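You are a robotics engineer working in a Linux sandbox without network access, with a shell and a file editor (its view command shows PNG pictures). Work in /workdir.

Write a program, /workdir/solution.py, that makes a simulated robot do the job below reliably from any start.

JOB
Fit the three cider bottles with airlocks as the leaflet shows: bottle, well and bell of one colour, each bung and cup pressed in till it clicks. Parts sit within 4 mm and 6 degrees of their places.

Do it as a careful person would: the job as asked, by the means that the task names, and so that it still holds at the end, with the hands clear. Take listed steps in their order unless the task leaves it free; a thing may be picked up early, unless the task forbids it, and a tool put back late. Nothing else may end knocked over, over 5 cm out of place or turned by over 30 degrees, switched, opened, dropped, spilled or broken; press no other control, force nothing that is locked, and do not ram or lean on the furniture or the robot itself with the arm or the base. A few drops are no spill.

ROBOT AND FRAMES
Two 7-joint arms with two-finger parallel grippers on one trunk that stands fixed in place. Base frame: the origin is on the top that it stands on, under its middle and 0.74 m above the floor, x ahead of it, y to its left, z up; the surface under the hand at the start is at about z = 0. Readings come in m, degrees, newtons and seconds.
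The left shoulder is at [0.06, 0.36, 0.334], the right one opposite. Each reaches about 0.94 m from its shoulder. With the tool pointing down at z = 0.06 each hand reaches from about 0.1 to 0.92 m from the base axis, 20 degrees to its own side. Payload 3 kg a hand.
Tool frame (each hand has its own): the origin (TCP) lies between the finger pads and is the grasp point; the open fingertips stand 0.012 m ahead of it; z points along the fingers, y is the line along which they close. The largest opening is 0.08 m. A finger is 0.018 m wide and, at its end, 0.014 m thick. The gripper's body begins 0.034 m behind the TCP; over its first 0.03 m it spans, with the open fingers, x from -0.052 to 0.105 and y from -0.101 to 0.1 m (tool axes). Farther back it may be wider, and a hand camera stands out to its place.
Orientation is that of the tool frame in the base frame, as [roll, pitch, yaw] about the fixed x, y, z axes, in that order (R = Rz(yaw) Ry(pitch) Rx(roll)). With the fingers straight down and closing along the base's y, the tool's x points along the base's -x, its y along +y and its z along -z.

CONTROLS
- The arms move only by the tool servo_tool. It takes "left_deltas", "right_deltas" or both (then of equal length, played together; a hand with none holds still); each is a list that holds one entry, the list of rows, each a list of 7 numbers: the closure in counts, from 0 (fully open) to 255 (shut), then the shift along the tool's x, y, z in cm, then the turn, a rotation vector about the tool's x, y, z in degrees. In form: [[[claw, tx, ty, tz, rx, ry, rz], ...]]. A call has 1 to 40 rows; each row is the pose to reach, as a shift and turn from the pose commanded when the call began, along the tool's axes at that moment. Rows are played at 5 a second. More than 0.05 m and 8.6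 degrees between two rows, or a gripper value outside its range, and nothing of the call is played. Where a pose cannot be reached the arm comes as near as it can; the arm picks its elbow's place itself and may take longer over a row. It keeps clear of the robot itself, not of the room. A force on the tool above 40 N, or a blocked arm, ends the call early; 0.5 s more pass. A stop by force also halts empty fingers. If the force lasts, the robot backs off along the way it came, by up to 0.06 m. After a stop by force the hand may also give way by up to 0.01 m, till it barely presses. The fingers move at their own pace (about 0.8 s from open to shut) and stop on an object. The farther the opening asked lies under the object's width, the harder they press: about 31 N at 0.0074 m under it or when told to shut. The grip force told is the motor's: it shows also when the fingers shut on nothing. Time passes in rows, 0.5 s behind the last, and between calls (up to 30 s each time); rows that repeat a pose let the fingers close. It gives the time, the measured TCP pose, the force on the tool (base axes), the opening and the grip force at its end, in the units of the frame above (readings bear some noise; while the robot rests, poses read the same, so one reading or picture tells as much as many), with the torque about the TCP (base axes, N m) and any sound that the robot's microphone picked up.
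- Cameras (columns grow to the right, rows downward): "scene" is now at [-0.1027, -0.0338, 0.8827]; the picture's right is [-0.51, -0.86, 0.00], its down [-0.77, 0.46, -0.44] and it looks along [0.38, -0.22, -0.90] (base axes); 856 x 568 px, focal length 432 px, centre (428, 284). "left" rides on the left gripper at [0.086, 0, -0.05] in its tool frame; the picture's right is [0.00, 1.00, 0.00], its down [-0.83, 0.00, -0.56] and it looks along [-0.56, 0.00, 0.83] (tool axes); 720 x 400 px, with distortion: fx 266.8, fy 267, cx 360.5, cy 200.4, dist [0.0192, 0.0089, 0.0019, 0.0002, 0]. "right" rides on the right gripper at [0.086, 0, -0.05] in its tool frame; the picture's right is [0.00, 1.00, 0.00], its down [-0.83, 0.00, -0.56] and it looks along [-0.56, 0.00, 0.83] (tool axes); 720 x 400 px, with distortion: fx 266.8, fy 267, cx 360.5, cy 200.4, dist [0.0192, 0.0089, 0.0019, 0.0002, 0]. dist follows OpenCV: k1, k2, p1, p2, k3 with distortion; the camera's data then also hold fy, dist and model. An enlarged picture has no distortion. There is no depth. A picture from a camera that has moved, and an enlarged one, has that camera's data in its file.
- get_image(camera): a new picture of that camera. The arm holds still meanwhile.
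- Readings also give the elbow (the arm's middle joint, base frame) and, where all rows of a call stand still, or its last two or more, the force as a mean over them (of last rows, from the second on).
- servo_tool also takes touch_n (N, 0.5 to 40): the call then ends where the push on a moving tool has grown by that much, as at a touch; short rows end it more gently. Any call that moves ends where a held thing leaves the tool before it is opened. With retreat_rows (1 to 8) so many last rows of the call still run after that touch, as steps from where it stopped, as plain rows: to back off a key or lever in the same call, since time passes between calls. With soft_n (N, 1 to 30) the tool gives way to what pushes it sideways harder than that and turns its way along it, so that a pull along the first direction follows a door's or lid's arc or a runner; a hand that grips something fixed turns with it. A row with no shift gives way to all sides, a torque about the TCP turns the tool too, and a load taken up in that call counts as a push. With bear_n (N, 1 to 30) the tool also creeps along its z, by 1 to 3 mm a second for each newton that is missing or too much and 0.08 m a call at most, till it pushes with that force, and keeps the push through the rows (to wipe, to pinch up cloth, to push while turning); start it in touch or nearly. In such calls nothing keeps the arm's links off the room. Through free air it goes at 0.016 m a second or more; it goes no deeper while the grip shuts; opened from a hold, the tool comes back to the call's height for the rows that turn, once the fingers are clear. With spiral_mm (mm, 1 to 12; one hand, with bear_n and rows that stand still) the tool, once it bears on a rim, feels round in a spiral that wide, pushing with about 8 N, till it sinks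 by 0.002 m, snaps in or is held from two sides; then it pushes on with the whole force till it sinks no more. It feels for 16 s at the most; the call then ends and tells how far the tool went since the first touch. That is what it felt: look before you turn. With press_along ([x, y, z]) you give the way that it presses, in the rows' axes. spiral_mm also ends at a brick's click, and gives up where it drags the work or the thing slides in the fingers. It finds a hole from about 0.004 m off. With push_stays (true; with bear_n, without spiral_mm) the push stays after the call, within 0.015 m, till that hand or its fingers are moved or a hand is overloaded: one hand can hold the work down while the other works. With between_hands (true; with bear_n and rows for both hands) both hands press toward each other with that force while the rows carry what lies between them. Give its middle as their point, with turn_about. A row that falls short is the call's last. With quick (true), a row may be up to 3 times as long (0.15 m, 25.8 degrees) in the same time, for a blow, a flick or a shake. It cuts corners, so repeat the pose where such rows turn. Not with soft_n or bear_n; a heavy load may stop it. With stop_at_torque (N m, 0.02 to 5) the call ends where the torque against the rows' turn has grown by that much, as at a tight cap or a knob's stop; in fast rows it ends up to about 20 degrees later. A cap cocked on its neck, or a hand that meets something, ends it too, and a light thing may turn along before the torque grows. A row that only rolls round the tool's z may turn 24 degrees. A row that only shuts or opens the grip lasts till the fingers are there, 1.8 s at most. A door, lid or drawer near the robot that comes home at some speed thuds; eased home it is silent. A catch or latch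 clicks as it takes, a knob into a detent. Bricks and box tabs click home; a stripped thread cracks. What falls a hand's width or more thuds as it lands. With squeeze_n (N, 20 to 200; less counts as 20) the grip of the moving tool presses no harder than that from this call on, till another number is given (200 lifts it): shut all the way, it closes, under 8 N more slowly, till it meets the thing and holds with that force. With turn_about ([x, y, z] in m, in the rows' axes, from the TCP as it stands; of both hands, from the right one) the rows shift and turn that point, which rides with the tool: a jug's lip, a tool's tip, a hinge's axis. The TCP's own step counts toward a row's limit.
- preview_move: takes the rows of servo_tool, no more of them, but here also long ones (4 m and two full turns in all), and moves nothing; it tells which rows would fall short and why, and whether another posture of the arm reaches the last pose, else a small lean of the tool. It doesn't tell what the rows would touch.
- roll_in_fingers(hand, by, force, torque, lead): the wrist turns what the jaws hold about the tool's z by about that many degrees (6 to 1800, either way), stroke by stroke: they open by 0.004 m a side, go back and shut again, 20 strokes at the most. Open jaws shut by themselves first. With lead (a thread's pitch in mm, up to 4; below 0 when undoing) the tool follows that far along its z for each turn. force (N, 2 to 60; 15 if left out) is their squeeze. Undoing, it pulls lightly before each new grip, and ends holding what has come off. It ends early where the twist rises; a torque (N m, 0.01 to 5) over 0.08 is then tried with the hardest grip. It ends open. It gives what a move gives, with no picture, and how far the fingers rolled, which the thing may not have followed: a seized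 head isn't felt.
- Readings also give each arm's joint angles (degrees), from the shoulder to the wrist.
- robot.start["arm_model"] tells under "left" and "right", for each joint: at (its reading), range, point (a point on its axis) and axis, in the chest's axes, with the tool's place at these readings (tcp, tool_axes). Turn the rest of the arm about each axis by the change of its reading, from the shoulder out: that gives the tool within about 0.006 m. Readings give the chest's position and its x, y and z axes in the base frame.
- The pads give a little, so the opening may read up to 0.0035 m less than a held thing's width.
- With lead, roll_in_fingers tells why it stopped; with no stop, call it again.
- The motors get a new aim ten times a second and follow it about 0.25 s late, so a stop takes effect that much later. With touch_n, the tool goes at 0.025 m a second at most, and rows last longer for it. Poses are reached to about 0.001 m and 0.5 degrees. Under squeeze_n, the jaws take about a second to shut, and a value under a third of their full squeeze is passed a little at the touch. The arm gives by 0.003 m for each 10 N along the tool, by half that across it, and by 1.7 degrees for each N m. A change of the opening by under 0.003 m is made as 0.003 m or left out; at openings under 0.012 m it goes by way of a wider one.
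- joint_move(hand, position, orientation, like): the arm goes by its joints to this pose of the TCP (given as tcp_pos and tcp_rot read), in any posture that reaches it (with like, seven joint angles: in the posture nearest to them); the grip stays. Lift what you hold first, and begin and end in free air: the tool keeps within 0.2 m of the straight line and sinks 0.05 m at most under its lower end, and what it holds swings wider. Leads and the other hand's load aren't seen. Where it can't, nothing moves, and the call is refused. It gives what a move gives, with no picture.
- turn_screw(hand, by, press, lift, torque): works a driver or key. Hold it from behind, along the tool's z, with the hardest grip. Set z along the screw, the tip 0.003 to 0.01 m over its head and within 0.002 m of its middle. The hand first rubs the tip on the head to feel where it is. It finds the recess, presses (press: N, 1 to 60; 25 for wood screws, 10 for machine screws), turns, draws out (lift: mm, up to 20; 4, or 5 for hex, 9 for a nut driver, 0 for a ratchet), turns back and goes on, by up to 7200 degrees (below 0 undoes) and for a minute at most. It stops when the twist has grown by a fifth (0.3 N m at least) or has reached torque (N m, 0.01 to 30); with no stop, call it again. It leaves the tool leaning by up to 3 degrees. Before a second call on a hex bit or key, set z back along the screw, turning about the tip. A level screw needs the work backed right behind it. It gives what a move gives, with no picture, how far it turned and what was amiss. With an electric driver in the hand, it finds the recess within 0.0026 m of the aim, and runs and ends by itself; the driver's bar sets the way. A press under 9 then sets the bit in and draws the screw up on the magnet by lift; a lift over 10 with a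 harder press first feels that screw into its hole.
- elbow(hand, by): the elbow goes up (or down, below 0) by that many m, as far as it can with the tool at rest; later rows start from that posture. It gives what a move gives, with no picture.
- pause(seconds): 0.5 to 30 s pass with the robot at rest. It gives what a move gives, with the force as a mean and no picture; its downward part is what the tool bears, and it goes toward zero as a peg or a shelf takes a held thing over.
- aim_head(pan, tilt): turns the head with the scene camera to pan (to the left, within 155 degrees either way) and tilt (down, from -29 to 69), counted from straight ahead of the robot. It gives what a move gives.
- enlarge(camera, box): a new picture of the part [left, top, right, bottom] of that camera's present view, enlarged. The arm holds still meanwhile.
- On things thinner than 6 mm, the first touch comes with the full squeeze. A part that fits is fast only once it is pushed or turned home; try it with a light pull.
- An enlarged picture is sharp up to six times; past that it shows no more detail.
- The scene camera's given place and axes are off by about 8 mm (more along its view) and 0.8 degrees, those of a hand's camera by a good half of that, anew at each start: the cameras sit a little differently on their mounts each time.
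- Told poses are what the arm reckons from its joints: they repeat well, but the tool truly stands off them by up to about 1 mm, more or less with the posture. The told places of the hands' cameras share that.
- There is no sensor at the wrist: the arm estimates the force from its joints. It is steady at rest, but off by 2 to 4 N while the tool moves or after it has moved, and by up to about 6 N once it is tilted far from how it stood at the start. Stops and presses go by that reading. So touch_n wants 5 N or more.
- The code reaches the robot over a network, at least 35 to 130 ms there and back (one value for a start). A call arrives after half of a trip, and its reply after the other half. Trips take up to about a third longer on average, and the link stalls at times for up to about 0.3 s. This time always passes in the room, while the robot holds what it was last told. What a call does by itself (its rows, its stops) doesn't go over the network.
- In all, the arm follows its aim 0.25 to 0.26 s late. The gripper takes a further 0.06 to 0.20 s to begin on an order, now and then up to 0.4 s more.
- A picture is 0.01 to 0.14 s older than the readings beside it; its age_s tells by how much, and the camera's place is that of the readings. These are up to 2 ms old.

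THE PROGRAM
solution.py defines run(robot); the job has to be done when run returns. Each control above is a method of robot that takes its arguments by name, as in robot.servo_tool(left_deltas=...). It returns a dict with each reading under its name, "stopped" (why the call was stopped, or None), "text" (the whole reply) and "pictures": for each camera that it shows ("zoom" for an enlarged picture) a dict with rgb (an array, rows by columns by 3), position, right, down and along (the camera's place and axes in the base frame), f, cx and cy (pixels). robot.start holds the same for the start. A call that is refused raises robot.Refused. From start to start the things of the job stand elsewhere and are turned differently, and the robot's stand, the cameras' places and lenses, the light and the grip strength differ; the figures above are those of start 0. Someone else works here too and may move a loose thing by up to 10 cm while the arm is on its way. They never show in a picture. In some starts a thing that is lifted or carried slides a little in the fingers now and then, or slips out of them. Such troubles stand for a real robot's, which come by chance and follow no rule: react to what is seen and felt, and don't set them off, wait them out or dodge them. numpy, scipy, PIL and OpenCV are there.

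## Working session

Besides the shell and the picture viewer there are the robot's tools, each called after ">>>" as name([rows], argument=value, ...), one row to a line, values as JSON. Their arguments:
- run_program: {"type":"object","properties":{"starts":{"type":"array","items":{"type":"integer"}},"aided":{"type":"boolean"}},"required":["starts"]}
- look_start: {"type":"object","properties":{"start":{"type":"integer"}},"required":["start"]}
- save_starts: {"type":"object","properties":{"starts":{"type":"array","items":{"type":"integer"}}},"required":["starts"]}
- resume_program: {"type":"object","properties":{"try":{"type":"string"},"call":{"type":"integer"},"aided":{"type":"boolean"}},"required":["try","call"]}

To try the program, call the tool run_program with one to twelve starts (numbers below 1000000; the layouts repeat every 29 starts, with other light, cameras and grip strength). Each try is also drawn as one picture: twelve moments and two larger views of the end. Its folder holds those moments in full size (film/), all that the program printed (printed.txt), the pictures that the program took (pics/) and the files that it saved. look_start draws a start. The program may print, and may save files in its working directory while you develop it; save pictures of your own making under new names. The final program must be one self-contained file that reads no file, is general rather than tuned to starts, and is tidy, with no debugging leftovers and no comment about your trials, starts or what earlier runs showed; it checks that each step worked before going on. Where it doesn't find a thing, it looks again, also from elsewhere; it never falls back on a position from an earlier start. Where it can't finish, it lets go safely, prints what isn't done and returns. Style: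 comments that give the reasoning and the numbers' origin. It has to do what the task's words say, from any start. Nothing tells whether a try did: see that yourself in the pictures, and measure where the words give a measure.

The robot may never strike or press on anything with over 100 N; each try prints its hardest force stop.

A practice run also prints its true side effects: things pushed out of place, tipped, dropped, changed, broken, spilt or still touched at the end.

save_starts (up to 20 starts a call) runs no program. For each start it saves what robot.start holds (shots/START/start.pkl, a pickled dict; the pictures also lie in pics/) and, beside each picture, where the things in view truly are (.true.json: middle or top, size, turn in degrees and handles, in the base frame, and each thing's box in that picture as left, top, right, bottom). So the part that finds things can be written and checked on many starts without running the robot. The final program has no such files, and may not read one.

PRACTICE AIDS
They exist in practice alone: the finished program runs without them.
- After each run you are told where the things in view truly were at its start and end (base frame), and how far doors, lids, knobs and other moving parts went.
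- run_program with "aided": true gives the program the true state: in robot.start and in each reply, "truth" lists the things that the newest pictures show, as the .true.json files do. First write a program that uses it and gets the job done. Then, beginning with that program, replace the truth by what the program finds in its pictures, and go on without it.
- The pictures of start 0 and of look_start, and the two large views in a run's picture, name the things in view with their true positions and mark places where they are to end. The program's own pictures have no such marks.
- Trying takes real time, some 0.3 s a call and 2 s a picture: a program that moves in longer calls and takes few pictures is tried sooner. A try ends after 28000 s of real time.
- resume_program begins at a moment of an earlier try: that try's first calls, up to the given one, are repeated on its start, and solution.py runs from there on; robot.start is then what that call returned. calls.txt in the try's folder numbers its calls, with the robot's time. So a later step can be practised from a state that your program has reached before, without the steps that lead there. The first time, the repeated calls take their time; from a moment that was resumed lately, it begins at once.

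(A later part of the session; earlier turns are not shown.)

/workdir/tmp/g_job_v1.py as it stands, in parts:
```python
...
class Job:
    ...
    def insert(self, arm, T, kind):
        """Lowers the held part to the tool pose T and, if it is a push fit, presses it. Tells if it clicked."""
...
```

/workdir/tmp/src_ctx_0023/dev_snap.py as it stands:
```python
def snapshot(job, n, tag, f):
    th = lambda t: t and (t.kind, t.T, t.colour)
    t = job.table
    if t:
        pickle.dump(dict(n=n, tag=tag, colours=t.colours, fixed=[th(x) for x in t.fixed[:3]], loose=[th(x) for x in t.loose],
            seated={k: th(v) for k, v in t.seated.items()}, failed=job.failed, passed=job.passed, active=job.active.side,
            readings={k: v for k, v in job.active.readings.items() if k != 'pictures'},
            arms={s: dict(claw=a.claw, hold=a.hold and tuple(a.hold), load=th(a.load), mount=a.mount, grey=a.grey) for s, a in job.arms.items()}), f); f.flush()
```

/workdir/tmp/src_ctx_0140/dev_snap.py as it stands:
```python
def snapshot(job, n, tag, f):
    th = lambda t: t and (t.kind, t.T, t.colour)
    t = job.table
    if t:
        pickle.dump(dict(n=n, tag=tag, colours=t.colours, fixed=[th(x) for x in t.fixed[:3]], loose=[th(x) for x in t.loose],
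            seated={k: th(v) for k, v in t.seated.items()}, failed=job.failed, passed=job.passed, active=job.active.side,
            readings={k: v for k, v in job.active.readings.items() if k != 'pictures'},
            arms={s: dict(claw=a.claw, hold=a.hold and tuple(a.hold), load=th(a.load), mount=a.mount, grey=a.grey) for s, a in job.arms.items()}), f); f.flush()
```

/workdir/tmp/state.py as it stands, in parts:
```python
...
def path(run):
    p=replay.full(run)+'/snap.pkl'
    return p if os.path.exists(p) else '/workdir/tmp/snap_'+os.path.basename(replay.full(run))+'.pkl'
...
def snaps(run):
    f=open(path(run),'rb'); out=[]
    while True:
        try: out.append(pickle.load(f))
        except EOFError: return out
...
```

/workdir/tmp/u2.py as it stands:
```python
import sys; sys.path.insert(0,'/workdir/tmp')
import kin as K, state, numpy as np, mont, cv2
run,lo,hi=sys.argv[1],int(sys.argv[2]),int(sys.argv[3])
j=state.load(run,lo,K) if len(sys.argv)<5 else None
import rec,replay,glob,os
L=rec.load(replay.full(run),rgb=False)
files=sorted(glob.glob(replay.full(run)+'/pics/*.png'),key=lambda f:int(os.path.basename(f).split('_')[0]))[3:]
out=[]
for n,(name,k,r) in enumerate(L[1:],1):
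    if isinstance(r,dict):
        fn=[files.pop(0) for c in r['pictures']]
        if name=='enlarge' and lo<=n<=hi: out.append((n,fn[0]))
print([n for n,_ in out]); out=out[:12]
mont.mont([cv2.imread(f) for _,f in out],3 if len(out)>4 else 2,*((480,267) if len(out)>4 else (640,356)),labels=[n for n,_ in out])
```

>>> run_program(starts=[310,311,312,313,314,315,316,317])

```text
start 310: the program ran to its end; ended at 752 s after 629 calls; force stops 0; side effects: none; picture: runs/029_start310/film.png
truly, at the start (base frame, m): green cider bottle middle [0.36, 0.661, 0.084], turned -108.0 degrees; green airlock bell middle [0.479, -0.111, 0.028], turned 65.0 degrees; yellow cider bottle middle [0.486, 0.536, 0.084], turned 27.0 degrees; yellow airlock bell middle [0.182, -0.11, 0.043], turned -6.0 degrees; red cider bottle middle [0.387, 0.43, 0.084], turned 59.0 degrees; red airlock bell middle [0.326, 0.024, 0.043], turned 58.0 degrees; rubber bung middle [0.168, -0.012, 0.031], turned -44.0 degrees; airlock cup middle [0.411, 0.149, 0.019], turned 176.0 degrees; rubber bung middle [0.184, 0.062, 0.016], turned -89.0 degrees; airlock cup middle [0.129, 0.092, 0.019], turned 56.0 degrees; rubber bung middle [0.39, -0.177, 0.016], turned -28.0 degrees; airlock cup middle [0.347, -0.07, 0.034], turned 59.0 degrees; leaflet middle [0.613, 0.19, 0.133], turned -99.0 degrees; airlock board middle [0.287, -0.051, 0.016], turned -83.0 degrees
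truly, at the end (base frame, m): green cider bottle middle [0.269, 0.35, 0.1], turned -107.0 degrees; green airlock bell middle [0.27, 0.349, 0.255], turned 66.0 degrees; yellow cider bottle middle [0.27, 0.25, 0.1], turned -23.0 degrees; yellow airlock bell middle [0.27, 0.249, 0.255], turned -71.0 degrees; red cider bottle middle [0.271, 0.149, 0.1], turned 19.0 degrees; red airlock bell middle [0.272, 0.148, 0.255], turned 49.0 degrees; rubber bung middle [0.27, 0.25, 0.185], turned -98.0 degrees; airlock cup middle [0.27, 0.25, 0.225], turned 136.0 degrees; rubber bung middle [0.269, 0.35, 0.185], turned 7.0 degrees; airlock cup middle [0.271, 0.149, 0.225], turned -44.0 degrees; rubber bung middle [0.271, 0.149, 0.185], turned 8.0 degrees; airlock cup middle [0.269, 0.35, 0.225], turned 45.0 degrees
All three bottles are fitted with their airlocks.

start 311: the program ran to its end; ended at 753 s after 600 calls; force stops 0; side effects: none; picture: runs/029_start311/film.png
truly, at the start (base frame, m): green cider bottle middle [0.243, 0.365, 0.084], turned 43.0 degrees; green airlock bell middle [0.458, -0.209, 0.028], turned -144.0 degrees; yellow cider bottle middle [0.375, 0.337, 0.084], turned -83.0 degrees; yellow airlock bell middle [0.292, -0.416, 0.028], turned -66.0 degrees; red cider bottle middle [0.126, -0.034, 0.084], turned -57.0 degrees; red airlock bell middle [0.37, -0.102, 0.028], turned 137.0 degrees; rubber bung middle [0.156, -0.252, 0.016], turned 167.0 degrees; airlock cup middle [0.352, 0.101, 0.019], turned -113.0 degrees; rubber bung middle [0.191, -0.082, 0.013], turned -79.0 degrees; airlock cup middle [0.324, -0.011, 0.035], turned -119.0 degrees; rubber bung middle [0.251, -0.279, 0.031], turned 8.0 degrees; airlock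 cup middle [0.43, -0.452, 0.02], turned 38.0 degrees; leaflet middle [0.61, 0.139, 0.133], turned -92.0 degrees; airlock board middle [0.318, -0.245, 0.016], turned -84.0 degrees
truly, at the end (base frame, m): green cider bottle middle [0.269, 0.15, 0.1], turned 34.0 degrees; green airlock bell middle [0.27, 0.149, 0.255], turned -82.0 degrees; yellow cider bottle middle [0.271, 0.05, 0.1], turned -103.0 degrees; yellow airlock bell middle [0.27, 0.05, 0.255], turned -87.0 degrees; red cider bottle middle [0.269, -0.051, 0.1], turned -72.0 degrees; red airlock bell middle [0.268, -0.051, 0.255], turned 161.0 degrees; rubber bung middle [0.269, -0.051, 0.185], turned 130.0 degrees; airlock cup middle [0.269, -0.051, 0.225], turned 35.0 degrees; rubber bung middle [0.269, 0.15, 0.185], turned -112.0 degrees; airlock cup middle [0.269, 0.15, 0.225], turned 98.0 degrees; rubber bung middle [0.271, 0.05, 0.185], turned 15.0 degrees; airlock cup middle [0.271, 0.05, 0.225], turned -148.0 degrees
All three bottles are fitted with their airlocks.

start 312: the program ran to its end; ended at 734 s after 616 calls; force stops 0; side effects: none; picture: runs/029_start312/film.png
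truly, at the start (base frame, m): green cider bottle middle [0.244, 0.309, 0.084], turned -160.0 degrees; green airlock bell middle [0.404, -0.246, 0.043], turned -29.0 degrees; yellow cider bottle middle [0.379, 0.338, 0.084], turned -19.0 degrees; yellow airlock bell middle [0.339, 0.034, 0.028], turned -70.0 degrees; red cider bottle middle [0.127, 0.155, 0.084], turned -99.0 degrees; red airlock bell middle [0.272, -0.349, 0.043], turned -113.0 degrees; rubber bung middle [0.309, -0.439, 0.016], turned 88.0 degrees; airlock cup middle [0.371, 0.132, 0.019], turned 36.0 degrees; rubber bung middle [0.367, -0.356, 0.031], turned 30.0 degrees; airlock cup middle [0.14, -0.161, 0.02], turned 148.0 degrees; rubber bung middle [0.399, -0.422, 0.016], turned -70.0 degrees; airlock cup middle [0.122, -0.127, 0.019], turned -29.0 degrees; leaflet middle [0.613, 0.148, 0.133], turned -89.0 degrees; airlock board middle [0.309, -0.254, 0.016], turned -88.0 degrees
truly, at the end (base frame, m): green cider bottle middle [0.27, 0.15, 0.1], turned -151.0 degrees; green airlock bell middle [0.271, 0.15, 0.255], turned 14.0 degrees; yellow cider bottle middle [0.27, 0.049, 0.1], turned -24.0 degrees; yellow airlock bell middle [0.271, 0.05, 0.255], turned -37.0 degrees; red cider bottle middle [0.269, -0.049, 0.1], turned -93.0 degrees; red airlock bell middle [0.271, -0.049, 0.255], turned -48.0 degrees; rubber bung middle [0.269, -0.049, 0.185], turned 83.0 degrees; airlock cup middle [0.271, 0.049, 0.225], turned 21.0 degrees; rubber bung middle [0.27, 0.049, 0.185], turned 46.0 degrees; airlock cup middle [0.269, -0.049, 0.225], turned 104.0 degrees; rubber bung middle [0.271, 0.15, 0.185], turned -27.0 degrees; airlock cup middle [0.271, 0.15, 0.225], turned 46.0 degrees
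Trying anew: the yellow bell is no longer where it was.
All three bottles are fitted with their airlocks.

start 313: the program ran to its end; ended at 1479 s after 1278 calls; force stops 0; side effects: none; picture: runs/029_start313/film.png
truly, at the start (base frame, m): green cider bottle middle [0.408, 0.25, 0.084], turned -18.0 degrees; green airlock bell middle [0.264, -0.121, 0.043], turned -150.0 degrees; yellow cider bottle middle [0.265, 0.403, 0.084], turned -28.0 degrees; yellow airlock bell middle [0.467, -0.213, 0.028], turned 90.0 degrees; red airlock bell middle [0.165, 0.041, 0.028], turned 129.0 degrees; rubber bung middle [0.384, 0.08, 0.016], turned -174.0 degrees; airlock cup middle [0.348, -0.337, 0.019], turned 137.0 degrees; rubber bung middle [0.156, -0.091, 0.016], turned -118.0 degrees; airlock cup middle [0.413, -0.004, 0.019], turned -41.0 degrees; rubber bung middle [0.375, -0.154, 0.031], turned -170.0 degrees; airlock cup middle [0.21, -0.322, 0.019], turned -134.0 degrees; leaflet middle [0.616, 0.168, 0.133], turned -99.0 degrees; airlock board middle [0.317, -0.179, 0.016], turned -89.0 degrees
truly, at the end (base frame, m): green cider bottle middle [0.27, 0.25, 0.1], turned -8.0 degrees; green airlock bell middle [0.705, -0.065, 0.018], turned 122.0 degrees; yellow cider bottle middle [0.27, 0.151, 0.1], turned -67.0 degrees; yellow airlock bell middle [0.27, 0.151, 0.255], turned 151.0 degrees; red cider bottle middle [0.27, 0.049, 0.1], turned -171.0 degrees; red airlock bell middle [0.269, 0.049, 0.256], turned -179.0 degrees; rubber bung middle [0.27, 0.25, 0.185], turned 142.0 degrees; airlock cup middle [0.27, 0.151, 0.225], turned 73.0 degrees; rubber bung middle [0.269, 0.049, 0.185], turned 112.0 degrees; airlock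 cup middle [0.269, 0.05, 0.225], turned 86.0 degrees; rubber bung middle [0.27, 0.151, 0.185], turned -158.0 degrees; airlock cup middle [0.271, 0.25, 0.225], turned 52.0 degrees
Trying anew: the bung has slipped from the fingers.
Trying anew: the bung is no longer where it was.
Trying anew: the cup has slipped from the fingers.
Trying anew: the cup is no longer where it was.
Trying anew: the green bell has slipped from the fingers.
Trying anew: no way is found to take a bell.
solution.py:1192: RuntimeWarning: invalid value encountered in scalar divide
  sight = np.minimum(np.isfinite(seen).sum(0) / min(2, len(views)), 1)
Trying anew: a bell is not to be found.
Trying anew: a bell is not to be found.
Trying anew: a bell is not to be found.
Trying anew: a bell is not to be found.
Not done: bell at the green well.

start 314: the program ran to its end; ended at 1182 s after 879 calls; force stops 0; side effects: none; picture: runs/029_start314/film.png
truly, at the start (base frame, m): green cider bottle middle [0.291, 0.192, 0.084], turned 98.0 degrees; green airlock bell middle [0.248, -0.599, 0.028], turned -121.0 degrees; yellow cider bottle middle [0.379, 0.092, 0.084], turned 65.0 degrees; yellow airlock bell middle [0.408, -0.266, 0.028], turned -105.0 degrees; red cider bottle middle [0.184, 0.053, 0.084], turned 130.0 degrees; red airlock bell middle [0.415, -0.616, 0.028], turned -129.0 degrees; rubber bung middle [0.382, -0.288, 0.016], turned -108.0 degrees; airlock cup middle [0.243, -0.351, 0.034], turned -123.0 degrees; rubber bung middle [0.146, -0.209, 0.016], turned -54.0 degrees; airlock cup middle [0.415, -0.692, 0.019], turned -35.0 degrees; rubber bung middle [0.433, -0.55, 0.031], turned 5.0 degrees; leaflet middle [0.604, -0.166, 0.133], turned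 -106.0 degrees; airlock board middle [0.32, -0.465, 0.016], turned -90.0 degrees
truly, at the end (base frame, m): green cider bottle middle [0.269, -0.051, 0.1], turned 67.0 degrees; green airlock bell middle [0.269, -0.051, 0.255], turned -20.0 degrees; yellow cider bottle middle [0.27, -0.151, 0.1], turned 33.0 degrees; yellow airlock bell middle [0.269, -0.152, 0.255], turned 87.0 degrees; red cider bottle middle [0.269, -0.251, 0.1], turned 176.0 degrees; red airlock bell middle [0.27, -0.251, 0.255], turned -55.0 degrees; rubber bung middle [0.269, -0.051, 0.185], turned -53.0 degrees; airlock cup middle [0.269, -0.051, 0.225], turned 26.0 degrees; rubber bung middle [0.269, -0.251, 0.185], turned -174.0 degrees; airlock cup middle [0.27, -0.151, 0.225], turned -71.0 degrees; rubber bung middle [0.27, -0.151, 0.185], turned 103.0 degrees; airlock cup middle [0.269, -0.251, 0.225], turned -57.0 degrees
Trying anew: the red bottle has slipped from the fingers.
Trying anew: the bung has slipped from the fingers.
Trying anew: the yellow bell lies otherwise than planned for.
Trying anew: the yellow bell lies otherwise than planned for.
All three bottles are fitted with their airlocks.

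start 315: the program ran to its end; ended at 2494 s after 1773 calls; force stops 0; side effects: none; picture: runs/029_start315/film.png
truly, at the start (base frame, m): green cider bottle middle [0.394, 0.268, 0.084], turned -135.0 degrees; green airlock bell middle [0.488, -0.231, 0.028], turned -115.0 degrees; yellow cider bottle middle [0.402, 0.158, 0.084], turned -180.0 degrees; yellow airlock bell middle [0.489, -0.143, 0.028], turned -96.0 degrees; red cider bottle middle [0.426, 0.445, 0.084], turned 39.0 degrees; red airlock bell middle [0.228, 0.084, 0.044], turned -4.0 degrees; rubber bung middle [0.313, -0.296, 0.016], turned -26.0 degrees; airlock cup middle [0.284, -0.146, 0.034], turned 168.0 degrees; rubber bung middle [0.373, -0.197, 0.031], turned 164.0 degrees; airlock cup middle [0.468, 0.052, 0.019], turned -171.0 degrees; rubber bung middle [0.178, -0.163, 0.016], turned 96.0 degrees; airlock cup middle [0.138, -0.107, 0.02], turned -30.0 degrees; leaflet middle [0.586, 0.147, 0.133], turned -93.0 degrees; airlock board middle [0.32, -0.165, 0.016], turned -90.0 degrees
truly, at the end (base frame, m): green cider bottle middle [0.269, 0.251, 0.1], turned 145.0 degrees; green airlock bell middle [0.488, -0.231, 0.028], turned -115.0 degrees; yellow cider bottle middle [0.27, 0.15, 0.1], turned 154.0 degrees; yellow airlock bell middle [0.489, -0.143, 0.028], turned -96.0 degrees; red cider bottle middle [0.269, 0.051, 0.1], turned -28.0 degrees; rubber bung middle [0.269, 0.051, 0.186], turned 97.0 degrees; airlock cup middle [0.27, 0.15, 0.225], turned 30.0 degrees; rubber bung middle [0.269, 0.25, 0.185], turned -110.0 degrees; airlock cup middle [0.468, 0.052, 0.019], turned -171.0 degrees; rubber bung middle [0.27, 0.15, 0.185], turned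 -83.0 degrees; airlock cup middle [0.088, 0.024, 0.019], turned 42.0 degrees
Trying anew: the left hand was held up: stopped in row 12 (left hand): the force on the tool changed by as much as was asked; the commanded pose now lies on the row's line, as far along as the tool got.
Trying anew: the left hand was held up: stopped in row 13 (left hand): the force on the tool changed by as much as was asked; the commanded pose now lies on the row's line, as far along as the tool got.
Trying anew: the cup is no longer where it was.
Trying anew: the bung does not find its hole.
Trying anew: the bung lies otherwise than planned for.
Trying anew: the bung lies otherwise than planned for.
Trying anew: the bung lies otherwise than planned for.
Trying anew: the bung lies otherwise than planned for.
Trying anew: the bung lies otherwise than planned for.
Trying anew: the cup does not sit on its seat.
Trying anew: the cup is no longer where it was.
Trying anew: the cup is no longer where it was.
Trying anew: no way is found to take a cup.
Trying anew: the cup is no longer where it was.
Trying anew: no way is found to take a cup.
Trying anew: no way is found to take a cup.
Trying anew: no way is found to take a cup.
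Trying anew: no way is found to take a cup.
Trying anew: no way is found to take a cup.
Trying anew: no way is found to take a cup.
Trying anew: the cup is no longer where it was.
Trying anew: no way is found to take a cup.
Trying anew: no way is found to take a cup.
Trying anew: the cup is no longer where it was.
Trying anew: no way is found to take a cup.
Trying anew: no way is found to take a cup.
Not done: cup at the green well, cup at the red well, bell at the green well, bell at the yellow well, bell at the red well.

start 316: the program ran to its end; ended at 884 s after 669 calls; force stops 0; side effects: none; picture: runs/029_start316/film.png
truly, at the start (base frame, m): green cider bottle middle [0.241, 0.419, 0.084], turned 8.0 degrees; green airlock bell middle [0.452, -0.179, 0.028], turned 57.0 degrees; yellow cider bottle middle [0.33, 0.372, 0.084], turned 160.0 degrees; yellow airlock bell middle [0.396, 0.096, 0.023], turned -18.0 degrees; red cider bottle middle [0.406, 0.242, 0.084], turned -157.0 degrees; red airlock bell middle [0.433, -0.329, 0.028], turned 53.0 degrees; rubber bung middle [0.203, -0.307, 0.016], turned -14.0 degrees; airlock cup middle [0.183, -0.013, 0.019], turned -137.0 degrees; rubber bung middle [0.184, 0.096, 0.014], turned -93.0 degrees; airlock cup middle [0.391, -0.346, 0.019], turned 141.0 degrees; rubber bung middle [0.368, 0.013, 0.016], turned -89.0 degrees; airlock cup middle [0.338, -0.24, 0.034], turned -170.0 degrees; leaflet middle [0.611, 0.083, 0.133], turned -88.0 degrees; airlock board middle [0.305, -0.17, 0.016], turned -89.0 degrees
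truly, at the end (base frame, m): green cider bottle middle [0.27, 0.251, 0.1], turned -3.0 degrees; green airlock bell middle [0.271, 0.252, 0.255], turned 48.0 degrees; yellow cider bottle middle [0.27, 0.149, 0.1], turned 139.0 degrees; yellow airlock bell middle [0.27, 0.149, 0.255], turned 66.0 degrees; red cider bottle middle [0.27, 0.049, 0.1], turned 162.0 degrees; red airlock bell middle [0.27, 0.048, 0.255], turned 103.0 degrees; rubber bung middle [0.27, 0.251, 0.185], turned -83.0 degrees; airlock cup middle [0.269, 0.149, 0.225], turned 0.0 degrees; rubber bung middle [0.27, 0.049, 0.185], turned -113.0 degrees; airlock cup middle [0.27, 0.049, 0.225], turned 122.0 degrees; rubber bung middle [0.27, 0.149, 0.185], turned -69.0 degrees; airlock cup middle [0.27, 0.251, 0.225], turned 25.0 degrees
All three bottles are fitted with their airlocks.

start 317: the program ran to its end; ended at 836 s after 647 calls; force stops 0; side effects: none; picture: runs/029_start317/film.png
truly, at the start (base frame, m): green cider bottle middle [0.4, 0.08, 0.084], turned -47.0 degrees; green airlock bell middle [0.302, -0.447, 0.043], turned -88.0 degrees; yellow cider bottle middle [0.425, 0.238, 0.084], turned -168.0 degrees; yellow airlock bell middle [0.142, -0.095, 0.028], turned -142.0 degrees; red cider bottle middle [0.206, 0.218, 0.084], turned 64.0 degrees; red airlock bell middle [0.295, -0.223, 0.028], turned -173.0 degrees; rubber bung middle [0.445, -0.54, 0.016], turned -45.0 degrees; rubber bung middle [0.406, -0.094, 0.016], turned -121.0 degrees; airlock cup middle [0.387, -0.168, 0.019], turned 140.0 degrees; rubber bung middle [0.327, -0.534, 0.016], turned -18.0 degrees; airlock cup middle [0.406, -0.219, 0.019], turned 111.0 degrees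; leaflet middle [0.602, 0.057, 0.133], turned -96.0 degrees; airlock board middle [0.336, -0.376, 0.016], turned -88.0 degrees
truly, at the end (base frame, m): green cider bottle middle [0.269, 0.051, 0.1], turned -42.0 degrees; green airlock bell middle [0.268, 0.05, 0.255], turned -96.0 degrees; yellow cider bottle middle [0.269, -0.049, 0.1], turned -179.0 degrees; yellow airlock bell middle [0.268, -0.049, 0.255], turned -159.0 degrees; red cider bottle middle [0.27, -0.15, 0.1], turned 124.0 degrees; red airlock bell middle [0.268, -0.151, 0.256], turned -173.0 degrees; rubber bung middle [0.269, -0.049, 0.185], turned -97.0 degrees; airlock cup middle [0.269, -0.151, 0.226], turned -15.0 degrees; rubber bung middle [0.27, -0.15, 0.186], turned -112.0 degrees; airlock cup middle [0.269, -0.049, 0.225], turned -81.0 degrees; rubber bung middle [0.269, 0.051, 0.185], turned 62.0 degrees; airlock cup middle [0.269, 0.051, 0.225], turned 143.0 degrees
All three bottles are fitted with their airlocks.
```

```bash
cd /workdir; grep -E "MOVE|TROUBLE|hunt|left the tool" runs/029_start313/dev.txt | cut -c1-150 | grep -B2 -A3 -E "TROUBLE" ; echo; grep -vE "proud|line_up|relocate" runs/029_start315/dev.txt | cut -c1-150 | sed -n '2,$p' | grep -vE "held sup|press 30|TOUCH|snap" | head -90
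```

```text
[63] MOVE bung at [0.385 0.08  0.016] tilt 180 -> [0.463 0.572 0.032] left cost 5.0 slant -135 h 1.5 cpu 41
[99] joint_move ['heard: thud', 'stopped (left hand): the held thing left the tool']
TROUBLE the bung has slipped from the fingers [0.487  0.5497 0.104 ]
[110] t=153 hunt missing [] cpu 44
[110] MOVE cup at [ 0.213 -0.322  0.019] tilt 90 -> [0.427 0.477 0.026] left cost 6.7 slant 128 h 52.1 cpu 52
[153] MOVE bung at [0.437 0.751 0.016] tilt 180 -> [0.361 0.58  0.023] left cost 3.9 slant -120 h 2.5 cpu 58
--
[267] MOVE red bottle at [0.118 0.543 0.084] tilt 0 -> red left cost 1.3 slant 45 h 156.0 cpu 66
[306] MOVE bung at [ 0.157 -0.091  0.016] tilt 0 -> yellow left cost 0.8 slant 15 h 26.5 cpu 70
TROUBLE the bung is no longer where it was [ 0.1564 -0.0912  0.0161]
[324] t=434 hunt missing [] cpu 72
[324] MOVE bung at [ 0.377 -0.154  0.031] tilt 0 -> yellow left cost 1.1 slant 15 h 26.5 cpu 73
[359] MOVE bung at [0.351 0.573 0.015] tilt 90 -> green left cost 2.3 slant 105 h 26.5 cpu 76
--
[452] MOVE cup at [ 0.351 -0.337  0.019] tilt 90 -> yellow right cost 1.2 slant -45 h 52.0 cpu 83
[480] joint_move ['heard: thud', 'stopped (right hand): the held thing left the tool']
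TROUBLE the cup has slipped from the fingers [ 0.4658 -0.0552  0.2616]
[490] t=624 hunt missing [] cpu 87
[490] MOVE cup at [ 0.652 -0.252  0.019] tilt 90 -> yellow right cost 1.3 slant 75 h 52.0 cpu 89
[529] MOVE cup at [0.434 0.488 0.019] tilt 90 -> green left cost 1.7 slant 90 h 52.0 cpu 95
[577] MOVE cup at [ 0.414 -0.003  0.019] tilt 90 -> red right cost 2.5 slant -90 h 52.0 cpu 98
TROUBLE the cup is no longer where it was [ 0.4139 -0.0033  0.0188]
[604] t=765 hunt missing [] cpu 100
[604] MOVE cup at [ 0.354 -0.037  0.019] tilt 90 -> red right cost 2.4 slant -90 h 52.0 cpu 101
[642] MOVE yellow bell at [ 0.469 -0.214  0.028] tilt 0 -> yellow right cost 0.5 slant 0 h 51.5 cpu 104
[682] MOVE green bell at [ 0.265 -0.122  0.043] tilt 0 -> green right cost 1.1 slant -15 h 54.0 cpu 107
[705] joint_move ['heard: thud', 'stopped (right hand): the held thing left the tool']
TROUBLE the green bell has slipped from the fingers [ 0.5527 -0.1506  0.4591]
[715] t=896 hunt missing [] cpu 111
[715] MOVE red bell at [0.166 0.041 0.028] tilt 0 -> red right cost 3.1 slant 0 h 51.5 cpu 111
TROUBLE no way is found to take a bell [ 0.7059 -0.0653  0.0181]
TROUBLE the green bell does not sit on its seat [0.2721 0.2508 0.255 ]
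[881] t=1077 hunt missing [('bell', 'green')] cpu 132
TROUBLE a bell is not to be found [ 0.7059 -0.0653  0.0181]
TROUBLE the green bell does not sit on its seat [0.2721 0.2508 0.255 ]
[1010] t=1204 hunt missing [('bell', 'green')] cpu 142
TROUBLE a bell is not to be found [ 0.7059 -0.0653  0.0181]
TROUBLE the green bell does not sit on its seat [0.2721 0.2508 0.255 ]
[1150] t=1350 hunt missing [('bell', 'green')] cpu 153
TROUBLE a bell is not to be found [ 0.7059 -0.0653  0.0181]
TROUBLE the green bell does not sit on its seat [0.2721 0.2508 0.255 ]
[1275] t=1474 hunt missing [('bell', 'green')] cpu 163
TROUBLE a bell is not to be found [ 0.7059 -0.0653  0.0181]

[98] t=137 hunt missing [] cpu 45
[98] MOVE red bell at [0.229 0.084 0.044] tilt 0 -> [0.261 0.541 0.057] left cost 0.8 slant 30 h 54.0 cpu 46
TROUBLE the left hand was held up: stopped in row 12 (left hand): the force on the tool changed by as much as was asked; the commanded pose now lies o
[111] MOVE red bell at [0.233 0.083 0.038] tilt 2 -> [0.261 0.541 0.057] left cost 0.9 slant 30 h 54.0 cpu 48
TROUBLE the left hand was held up: stopped in row 13 (left hand): the force on the tool changed by as much as was asked; the commanded pose now lies o
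[121] MOVE red bell at [0.233 0.086 0.038] tilt 2 -> [0.261 0.541 0.057] left cost 1.2 slant -30 h 54.0 cpu 50
[157] MOVE cup at [ 0.286 -0.146  0.034] tilt 90 -> [0.337 0.644 0.022] left cost 2.5 slant -90 h 12.0 cpu 56
[196] MOVE cup at [0.463 0.07  0.036] tilt 172 -> [0.508 0.641 0.022] left cost 3.5 slant -120 h 12.0 cpu 62
TROUBLE the cup is no longer where it was [0.4627 0.0697 0.0362]
[330] t=439 hunt missing [('cup', None)] cpu 92
[330] MOVE red bottle at [0.425 0.447 0.083] tilt 0 -> red left cost 0.4 slant 0 h 156.0 cpu 96
[359] t=480 enter True short [ 0.7 -0.9 -0.4] F [ 0.9  1.8 -4.5]
[362] MOVE green bottle at [0.394 0.269 0.083] tilt 0 -> green left cost 0.7 slant 30 h 156.0 cpu 99
[385] t=511 held SLIP sup 0.59 slant 28 h 161.5 y -0.1/0.00 w 0.0281 g 34.2 
[388] t=516 enter True short [-0.6  0.  -5. ] F [ 1.3  0.3 -8.4]
[405] MOVE yellow bottle at [0.403 0.159 0.084] tilt 0 -> yellow left cost 0.4 slant 15 h 156.0 cpu 102
[424] t=558 held SLIP sup 0.58 slant 14 h 162.1 y 1.0/-0.00 w 0.0290 g 34.0 
[430] t=566 enter True short [-0.  -0.4 -4.7] F [-0.9  1.2 -4.9]
[433] MOVE bung at [ 0.375 -0.196  0.031] tilt 0 -> red left cost 0.7 slant 0 h 26.5 cpu 105
[467] press 11 steps 6 above floor 4.0 F [-0.5  1.5 -2.7]
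[468] servo_tool ['the left tool went since the first touch: [-0.002, -0.0043, 0.0007]']
[475] press 11 steps 6 above floor 3.5 F [-0.4  1.2 -2.4]
[475] t=631 enter False short [-3.5 -3.2 10.5] F [-0.4  1.2 -2.4]
[489] press 11 steps 5 above floor 3.3 F [-0.3  0.9  0.3]
[490] servo_tool ['the left tool went since the first touch: [-0.0014, -0.0054, 0.0009]']
[497] press 11 steps 6 above floor 3.3 F [-1.1  1.3 -1.4]
[497] t=666 enter False short [-1.8 -4.  10.3] F [-1.1  1.3 -1.4]
[511] press 11 steps 5 above floor 3.5 F [-1.  -0.1 -1.9]
[512] servo_tool ['the left tool went since the first touch: [0.0047, -0.0018, 0.0009]']
[519] press 11 steps 6 above floor 3.6 F [-2.   2.3  0.1]
[519] t=702 enter False short [ 4.9 -0.1 10.6] F [-2.   2.3  0.1]
TROUBLE the bung does not find its hole None
[536] MOVE bung at [ 0.18  -0.163  0.016] tilt 0 -> red left cost 0.7 slant 15 h 26.5 cpu 110
TROUBLE the bung lies otherwise than planned for None
[555] MOVE bung at [0.346 0.418 0.016] tilt 0 -> green left cost 0.6 slant 30 h 26.5 cpu 114
[585] t=788 enter True short [0.9 0.2 3.1] F [ 1.   1.1 -5.5]
[595] MOVE bung at [ 0.183 -0.161  0.012] tilt 1 -> red left cost 0.8 slant 0 h 26.5 cpu 117
TROUBLE the bung lies otherwise than planned for None
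[604] MOVE bung at [ 0.315 -0.295  0.016] tilt 0 -> red left cost 1.2 slant 15 h 26.5 cpu 120
[632] t=843 enter True short [-0.2 -0.4  4.9] F [-1.5  1.3 -3.4]
[642] MOVE bung at [ 0.174 -0.166  0.023] tilt 39 -> yellow left cost 1.4 slant 15 h 26.5 cpu 123
TROUBLE the bung lies otherwise than planned for None
[652] MOVE bung at [ 0.167 -0.164  0.019] tilt 59 -> yellow right cost 2.7 slant -30 h 26.5 cpu 124
TROUBLE the bung lies otherwise than planned for None
[672] MOVE bung at [ 0.178 -0.163  0.016] tilt 0 -> yellow left cost 2.3 slant 15 h 30.0 cpu 126
TROUBLE the bung lies otherwise than planned for None
[700] MOVE bung at [ 0.174 -0.164  0.012] tilt 1 -> yellow left cost 3.7 slant -15 h 30.0 cpu 129
[736] t=979 held SLIP sup 0.55 slant -15 h 31.4 y 2.1/0.00 w 0.0273 g 34.3 
[739] t=982 enter True short [-0.1  0.3  7.6] F [-0.4  1.  -4.5]
[749] MOVE cup at [ 0.145 -0.107  0.018] tilt 63 -> yellow left cost 1.1 slant -60 h 52.0 cpu 132
[768] t=1017 held SLIP sup 0.45 slant -20 h 48.3 y -0.1/0.00 w 0.0351 g 33.2 
[783] t=1037 enter True short [ 1.2  0.  -2. ] F [-1.4  0.2 -0.6]
TROUBLE the cup does not sit on its seat [0.2639 0.1468 0.2197]
TROUBLE the cup does not sit on its seat [0.2637 0.1466 0.2245]
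[926] t=1186 hunt missing [] cpu 156
[926] MOVE cup at [0.35  0.566 0.047] tilt 118 -> yellow left cost 6.7 slant -90 h 66.0 cpu 158
TROUBLE the cup is no longer where it was [0.3499 0.5659 0.0472]
[990] t=1261 hunt missing [] cpu 170
[990] MOVE cup at [0.359 0.611 0.019] tilt 90 -> yellow left cost 1.2 slant -45 h 52.0 cpu 171
[1015] joint_move ['heard: thud']
[1022] t=1303 enter True short [0.4 0.5 4.4] F [-0.4  3.   0.9]
[1028] MOVE cup at [0.379 0.247 0.019] tilt 64 -> green left cost 1.2 slant -45 h 59.0 cpu 174
TROUBLE the cup is no longer where it was [0.3792 0.2466 0.0189]
[1085] t=1372 hunt missing [] cpu 188
TROUBLE no way is found to take a cup [0.4688 0.0542 0.0186]
[1113] t=1432 hunt missing [] cpu 289
[1113] MOVE cup at [ 0.455 -0.226  0.026] tilt 44 -> green left cost 1.3 slant 45 h 66.0 cpu 289
TROUBLE the cup is no longer where it was [ 0.455  -0.2265  0.0257]
[1189] t=1522 hunt missing [] cpu 303
TROUBLE no way is found to take a cup [0.4684 0.0541 0.0187]
[1237] t=1604 hunt missing [] cpu 446
TROUBLE no way is found to take a cup [0.469  0.054  0.0187]
[1344] t=1759 hunt missing [] cpu 590
TROUBLE no way is found to take a cup [0.4691 0.0543 0.0187]
[1389] t=1841 hunt missing [] cpu 728
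TROUBLE no way is found to take a cup [0.469  0.0539 0.0187]
[1432] t=1919 hunt missing [] cpu 867
TROUBLE no way is found to take a cup [0.469  0.0538 0.0187]
[1480] t=2003 hunt missing [] cpu 1000
TROUBLE no way is found to take a cup [0.469  0.0537 0.0187]
[1508] t=2063 hunt missing [] cpu 1135
[1508] MOVE cup at [ 0.455 -0.227  0.027] tilt 45 -> red right cost 1.4 slant -45 h 66.0 cpu 1136
TROUBLE the cup is no longer where it was [ 0.4553 -0.2274  0.0266]
[1578] t=2148 hunt missing [] cpu 1151
TROUBLE no way is found to take a cup [0.4683 0.0537 0.0187]
[1625] t=2230 hunt missing [] cpu 1269
TROUBLE no way is found to take a cup [0.4689 0.0541 0.0186]
[1653] t=2290 hunt missing [] cpu 1378
[1653] MOVE cup at [ 0.455 -0.23   0.02 ] tilt 54 -> red right cost 2.3 slant 45 h 73.0 cpu 1380
TROUBLE the cup is no longer where it was [ 0.4554 -0.2297  0.0202]
```

```bash
cd /workdir; sed -n 1,22p runs/029_start315/dev.txt | cut -c1-900; python3 tmp/u2.py 029_start315 0 63 x; python3 - <<'EOF'
import sys; sys.path.insert(0,'/workdir/tmp')
import state,numpy as np
from scipy.spatial.transform import Rotation as R
np.set_printoptions(precision=2,suppress=True)
for run in ['029_start31%d'%k for k in range(8)]:
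    s=state.snaps(run)[0]
    print(run,[(k,a['mount'][:3,3]*1000,R.from_matrix(a['mount'][:3,:3]).as_rotvec(degrees=True),a['grey']) for k,a in s['arms'].items()],s['fixed'][0][1][:3,3]*1000)
EOF
```

```text
[63] t=67 survey [('green bottle', [0.394, 0.269, 0.083], 0), ('yellow bottle', [0.403, 0.159, 0.084], 0), ('red bottle', [0.425, 0.447, 0.083], 0), ('green bell', [0.49, -0.23, 0.028], 0), ('yellow bell', [0.491, -0.142, 0.028], 0), ('red bell', [0.229, 0.084, 0.044], 0), ('bung', [0.18, -0.163, 0.016], 0), ('bung', [0.315, -0.295, 0.016], 0), ('bung', [0.375, -0.196, 0.031], 0), ('cup', [0.286, -0.146, 0.034], 90), ('cup', [0.14, -0.107, 0.019], 63)]
[98] t=137 hunt missing [] cpu 45
[98] MOVE red bell at [0.229 0.084 0.044] tilt 0 -> [0.261 0.541 0.057] left cost 0.8 slant 30 h 54.0 cpu 46
[105] t=150 relocate red bell  sup 0.80
[108] t=155 relocate red bell  sup 0.81
[108] t=155 relocate red bell  sup 0.79
[110] servo_tool ['stopped in row 12 (left hand): TOUCH']
TROUBLE the left hand was held up: stopped in row 12 (left hand): the force on the tool changed by as much as was asked; the commanded pose now lies on the row's line, as far along as the tool got None
[111] MOVE red bell at [0.233 0.083 0.038] tilt 2 -> [0.261 0.541 0.057] left cost 0.9 slant 30 h 54.0 cpu 48
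[114] t=163 relocate red bell  sup 0.79
[117] t=168 relocate red bell  sup 0.82
[117] t=168 relocate red bell  sup 0.80
[120] servo_tool ['stopped in row 13 (left hand): TOUCH']
TROUBLE the left hand was held up: stopped in row 13 (left hand): the force on the tool changed by as much as was asked; the commanded pose now lies on the row's line, as far along as the tool got None
[121] MOVE red bell at [0.233 0.086 0.038] tilt 2 -> [0.261 0.541 0.057] left cost 1.2 slant -30 h 54.0 cpu 50
[130] t=188 relocate red bell  sup 0.59
[133] t=193 relocate red bell  sup 0.59
[133] t=193 relocate red bell  sup 0.56
[136] t=196 relocate red bell  sup 0.51
[136] t=196 relocate red bell  sup 0.56
[141] t=201 held sup 0.68 slant -31 h 54.1 y 2.6/0.01 w 0.0168 g 33.9 
[151] t=214 held sup 0.66 slant -31 h 54.2 y 2.4/0.01 w 0.0168 g 34.1 
[9, 15, 16, 17, 21, 22, 23, 28, 32, 44, 45, 46, 50, 51, 52, 56, 63]
029_start310 [('left', array([-2.49, -3.35,  5.59]), array([0.41, 0.12, 0.33]), array([1.02, 1.01, 0.97], dtype=float32)), ('right', array([0.8 , 1.77, 2.36]), array([ 0.17, -0.03,  0.26]), array([1.03, 1.  , 0.96], dtype=float32))] [270.22 249.24   0.  ]
029_start311 [('left', array([-3.3 ,  3.42,  1.16]), array([ 0.2 , -0.  , -0.09]), array([1.01, 1.01, 0.97], dtype=float32)), ('right', array([ 1.  , -2.75, -3.48]), array([-0.12,  0.09,  0.1 ]), array([1.01, 1.01, 0.97], dtype=float32))] [270.64  50.47   0.  ]
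029_start312 [('left', array([ -6.14,   1.6 , -11.45]), array([ 0.44, -0.27,  0.13]), array([0.99, 1.02, 0.98], dtype=float32)), ('right', array([ 2.01,  2.11, -4.28]), array([-0.43,  0.23, -0.04]), array([1.03, 1.01, 0.95], dtype=float32))] [271.41  49.63   0.  ]
029_start313 [('left', array([ 0.82,  3.76, -3.24]), array([-0.04, -0.18,  0.01]), array([1.  , 1.04, 0.95], dtype=float32)), ('right', array([ 4.71, -2.39, -3.74]), array([ 0.16,  0.48, -0.54]), array([1.01, 1.03, 0.95], dtype=float32))] [270.99 149.87   0.  ]
029_start314 [('left', array([-1.36, -0.13,  8.13]), array([ 0.23, -0.17,  0.02]), array([1.04, 1.04, 0.91], dtype=float32)), ('right', array([ -3.63,   0.59, -13.71]), array([ 0.43, -0.13, -0.05]), array([1.03, 1.04, 0.93], dtype=float32))] [ 270.49 -150.72    0.  ]
029_start315 [('left', array([ 2.47,  6.91, -5.85]), array([ 0.33, -0.74, -0.23]), array([1.03, 1.02, 0.94], dtype=float32)), ('right', array([ 1.01,  2.32, -1.37]), array([-0.14, -0.25, -0.6 ]), array([1.  , 1.02, 0.98], dtype=float32))] [270.71 150.76   0.  ]
029_start316 [('left', array([ 0.97, -2.14, -2.9 ]), array([-0.39, -0.31,  0.11]), array([1.05, 1.02, 0.92], dtype=float32)), ('right', array([-5.69,  2.04,  1.24]), array([0.18, 0.09, 0.52]), array([1.05, 1.02, 0.92], dtype=float32))] [269.51 150.8    0.  ]
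029_start317 [('left', array([-2.5 , -3.36,  0.63]), array([-0.03, -0.32, -0.17]), array([1.01, 1.02, 0.96], dtype=float32)), ('right', array([ 1.26, -4.87, -0.42]), array([-0.56, -0.13, -0.67]), array([1.01, 1.02, 0.96], dtype=float32))] [270.26 -50.5    0.  ]
```

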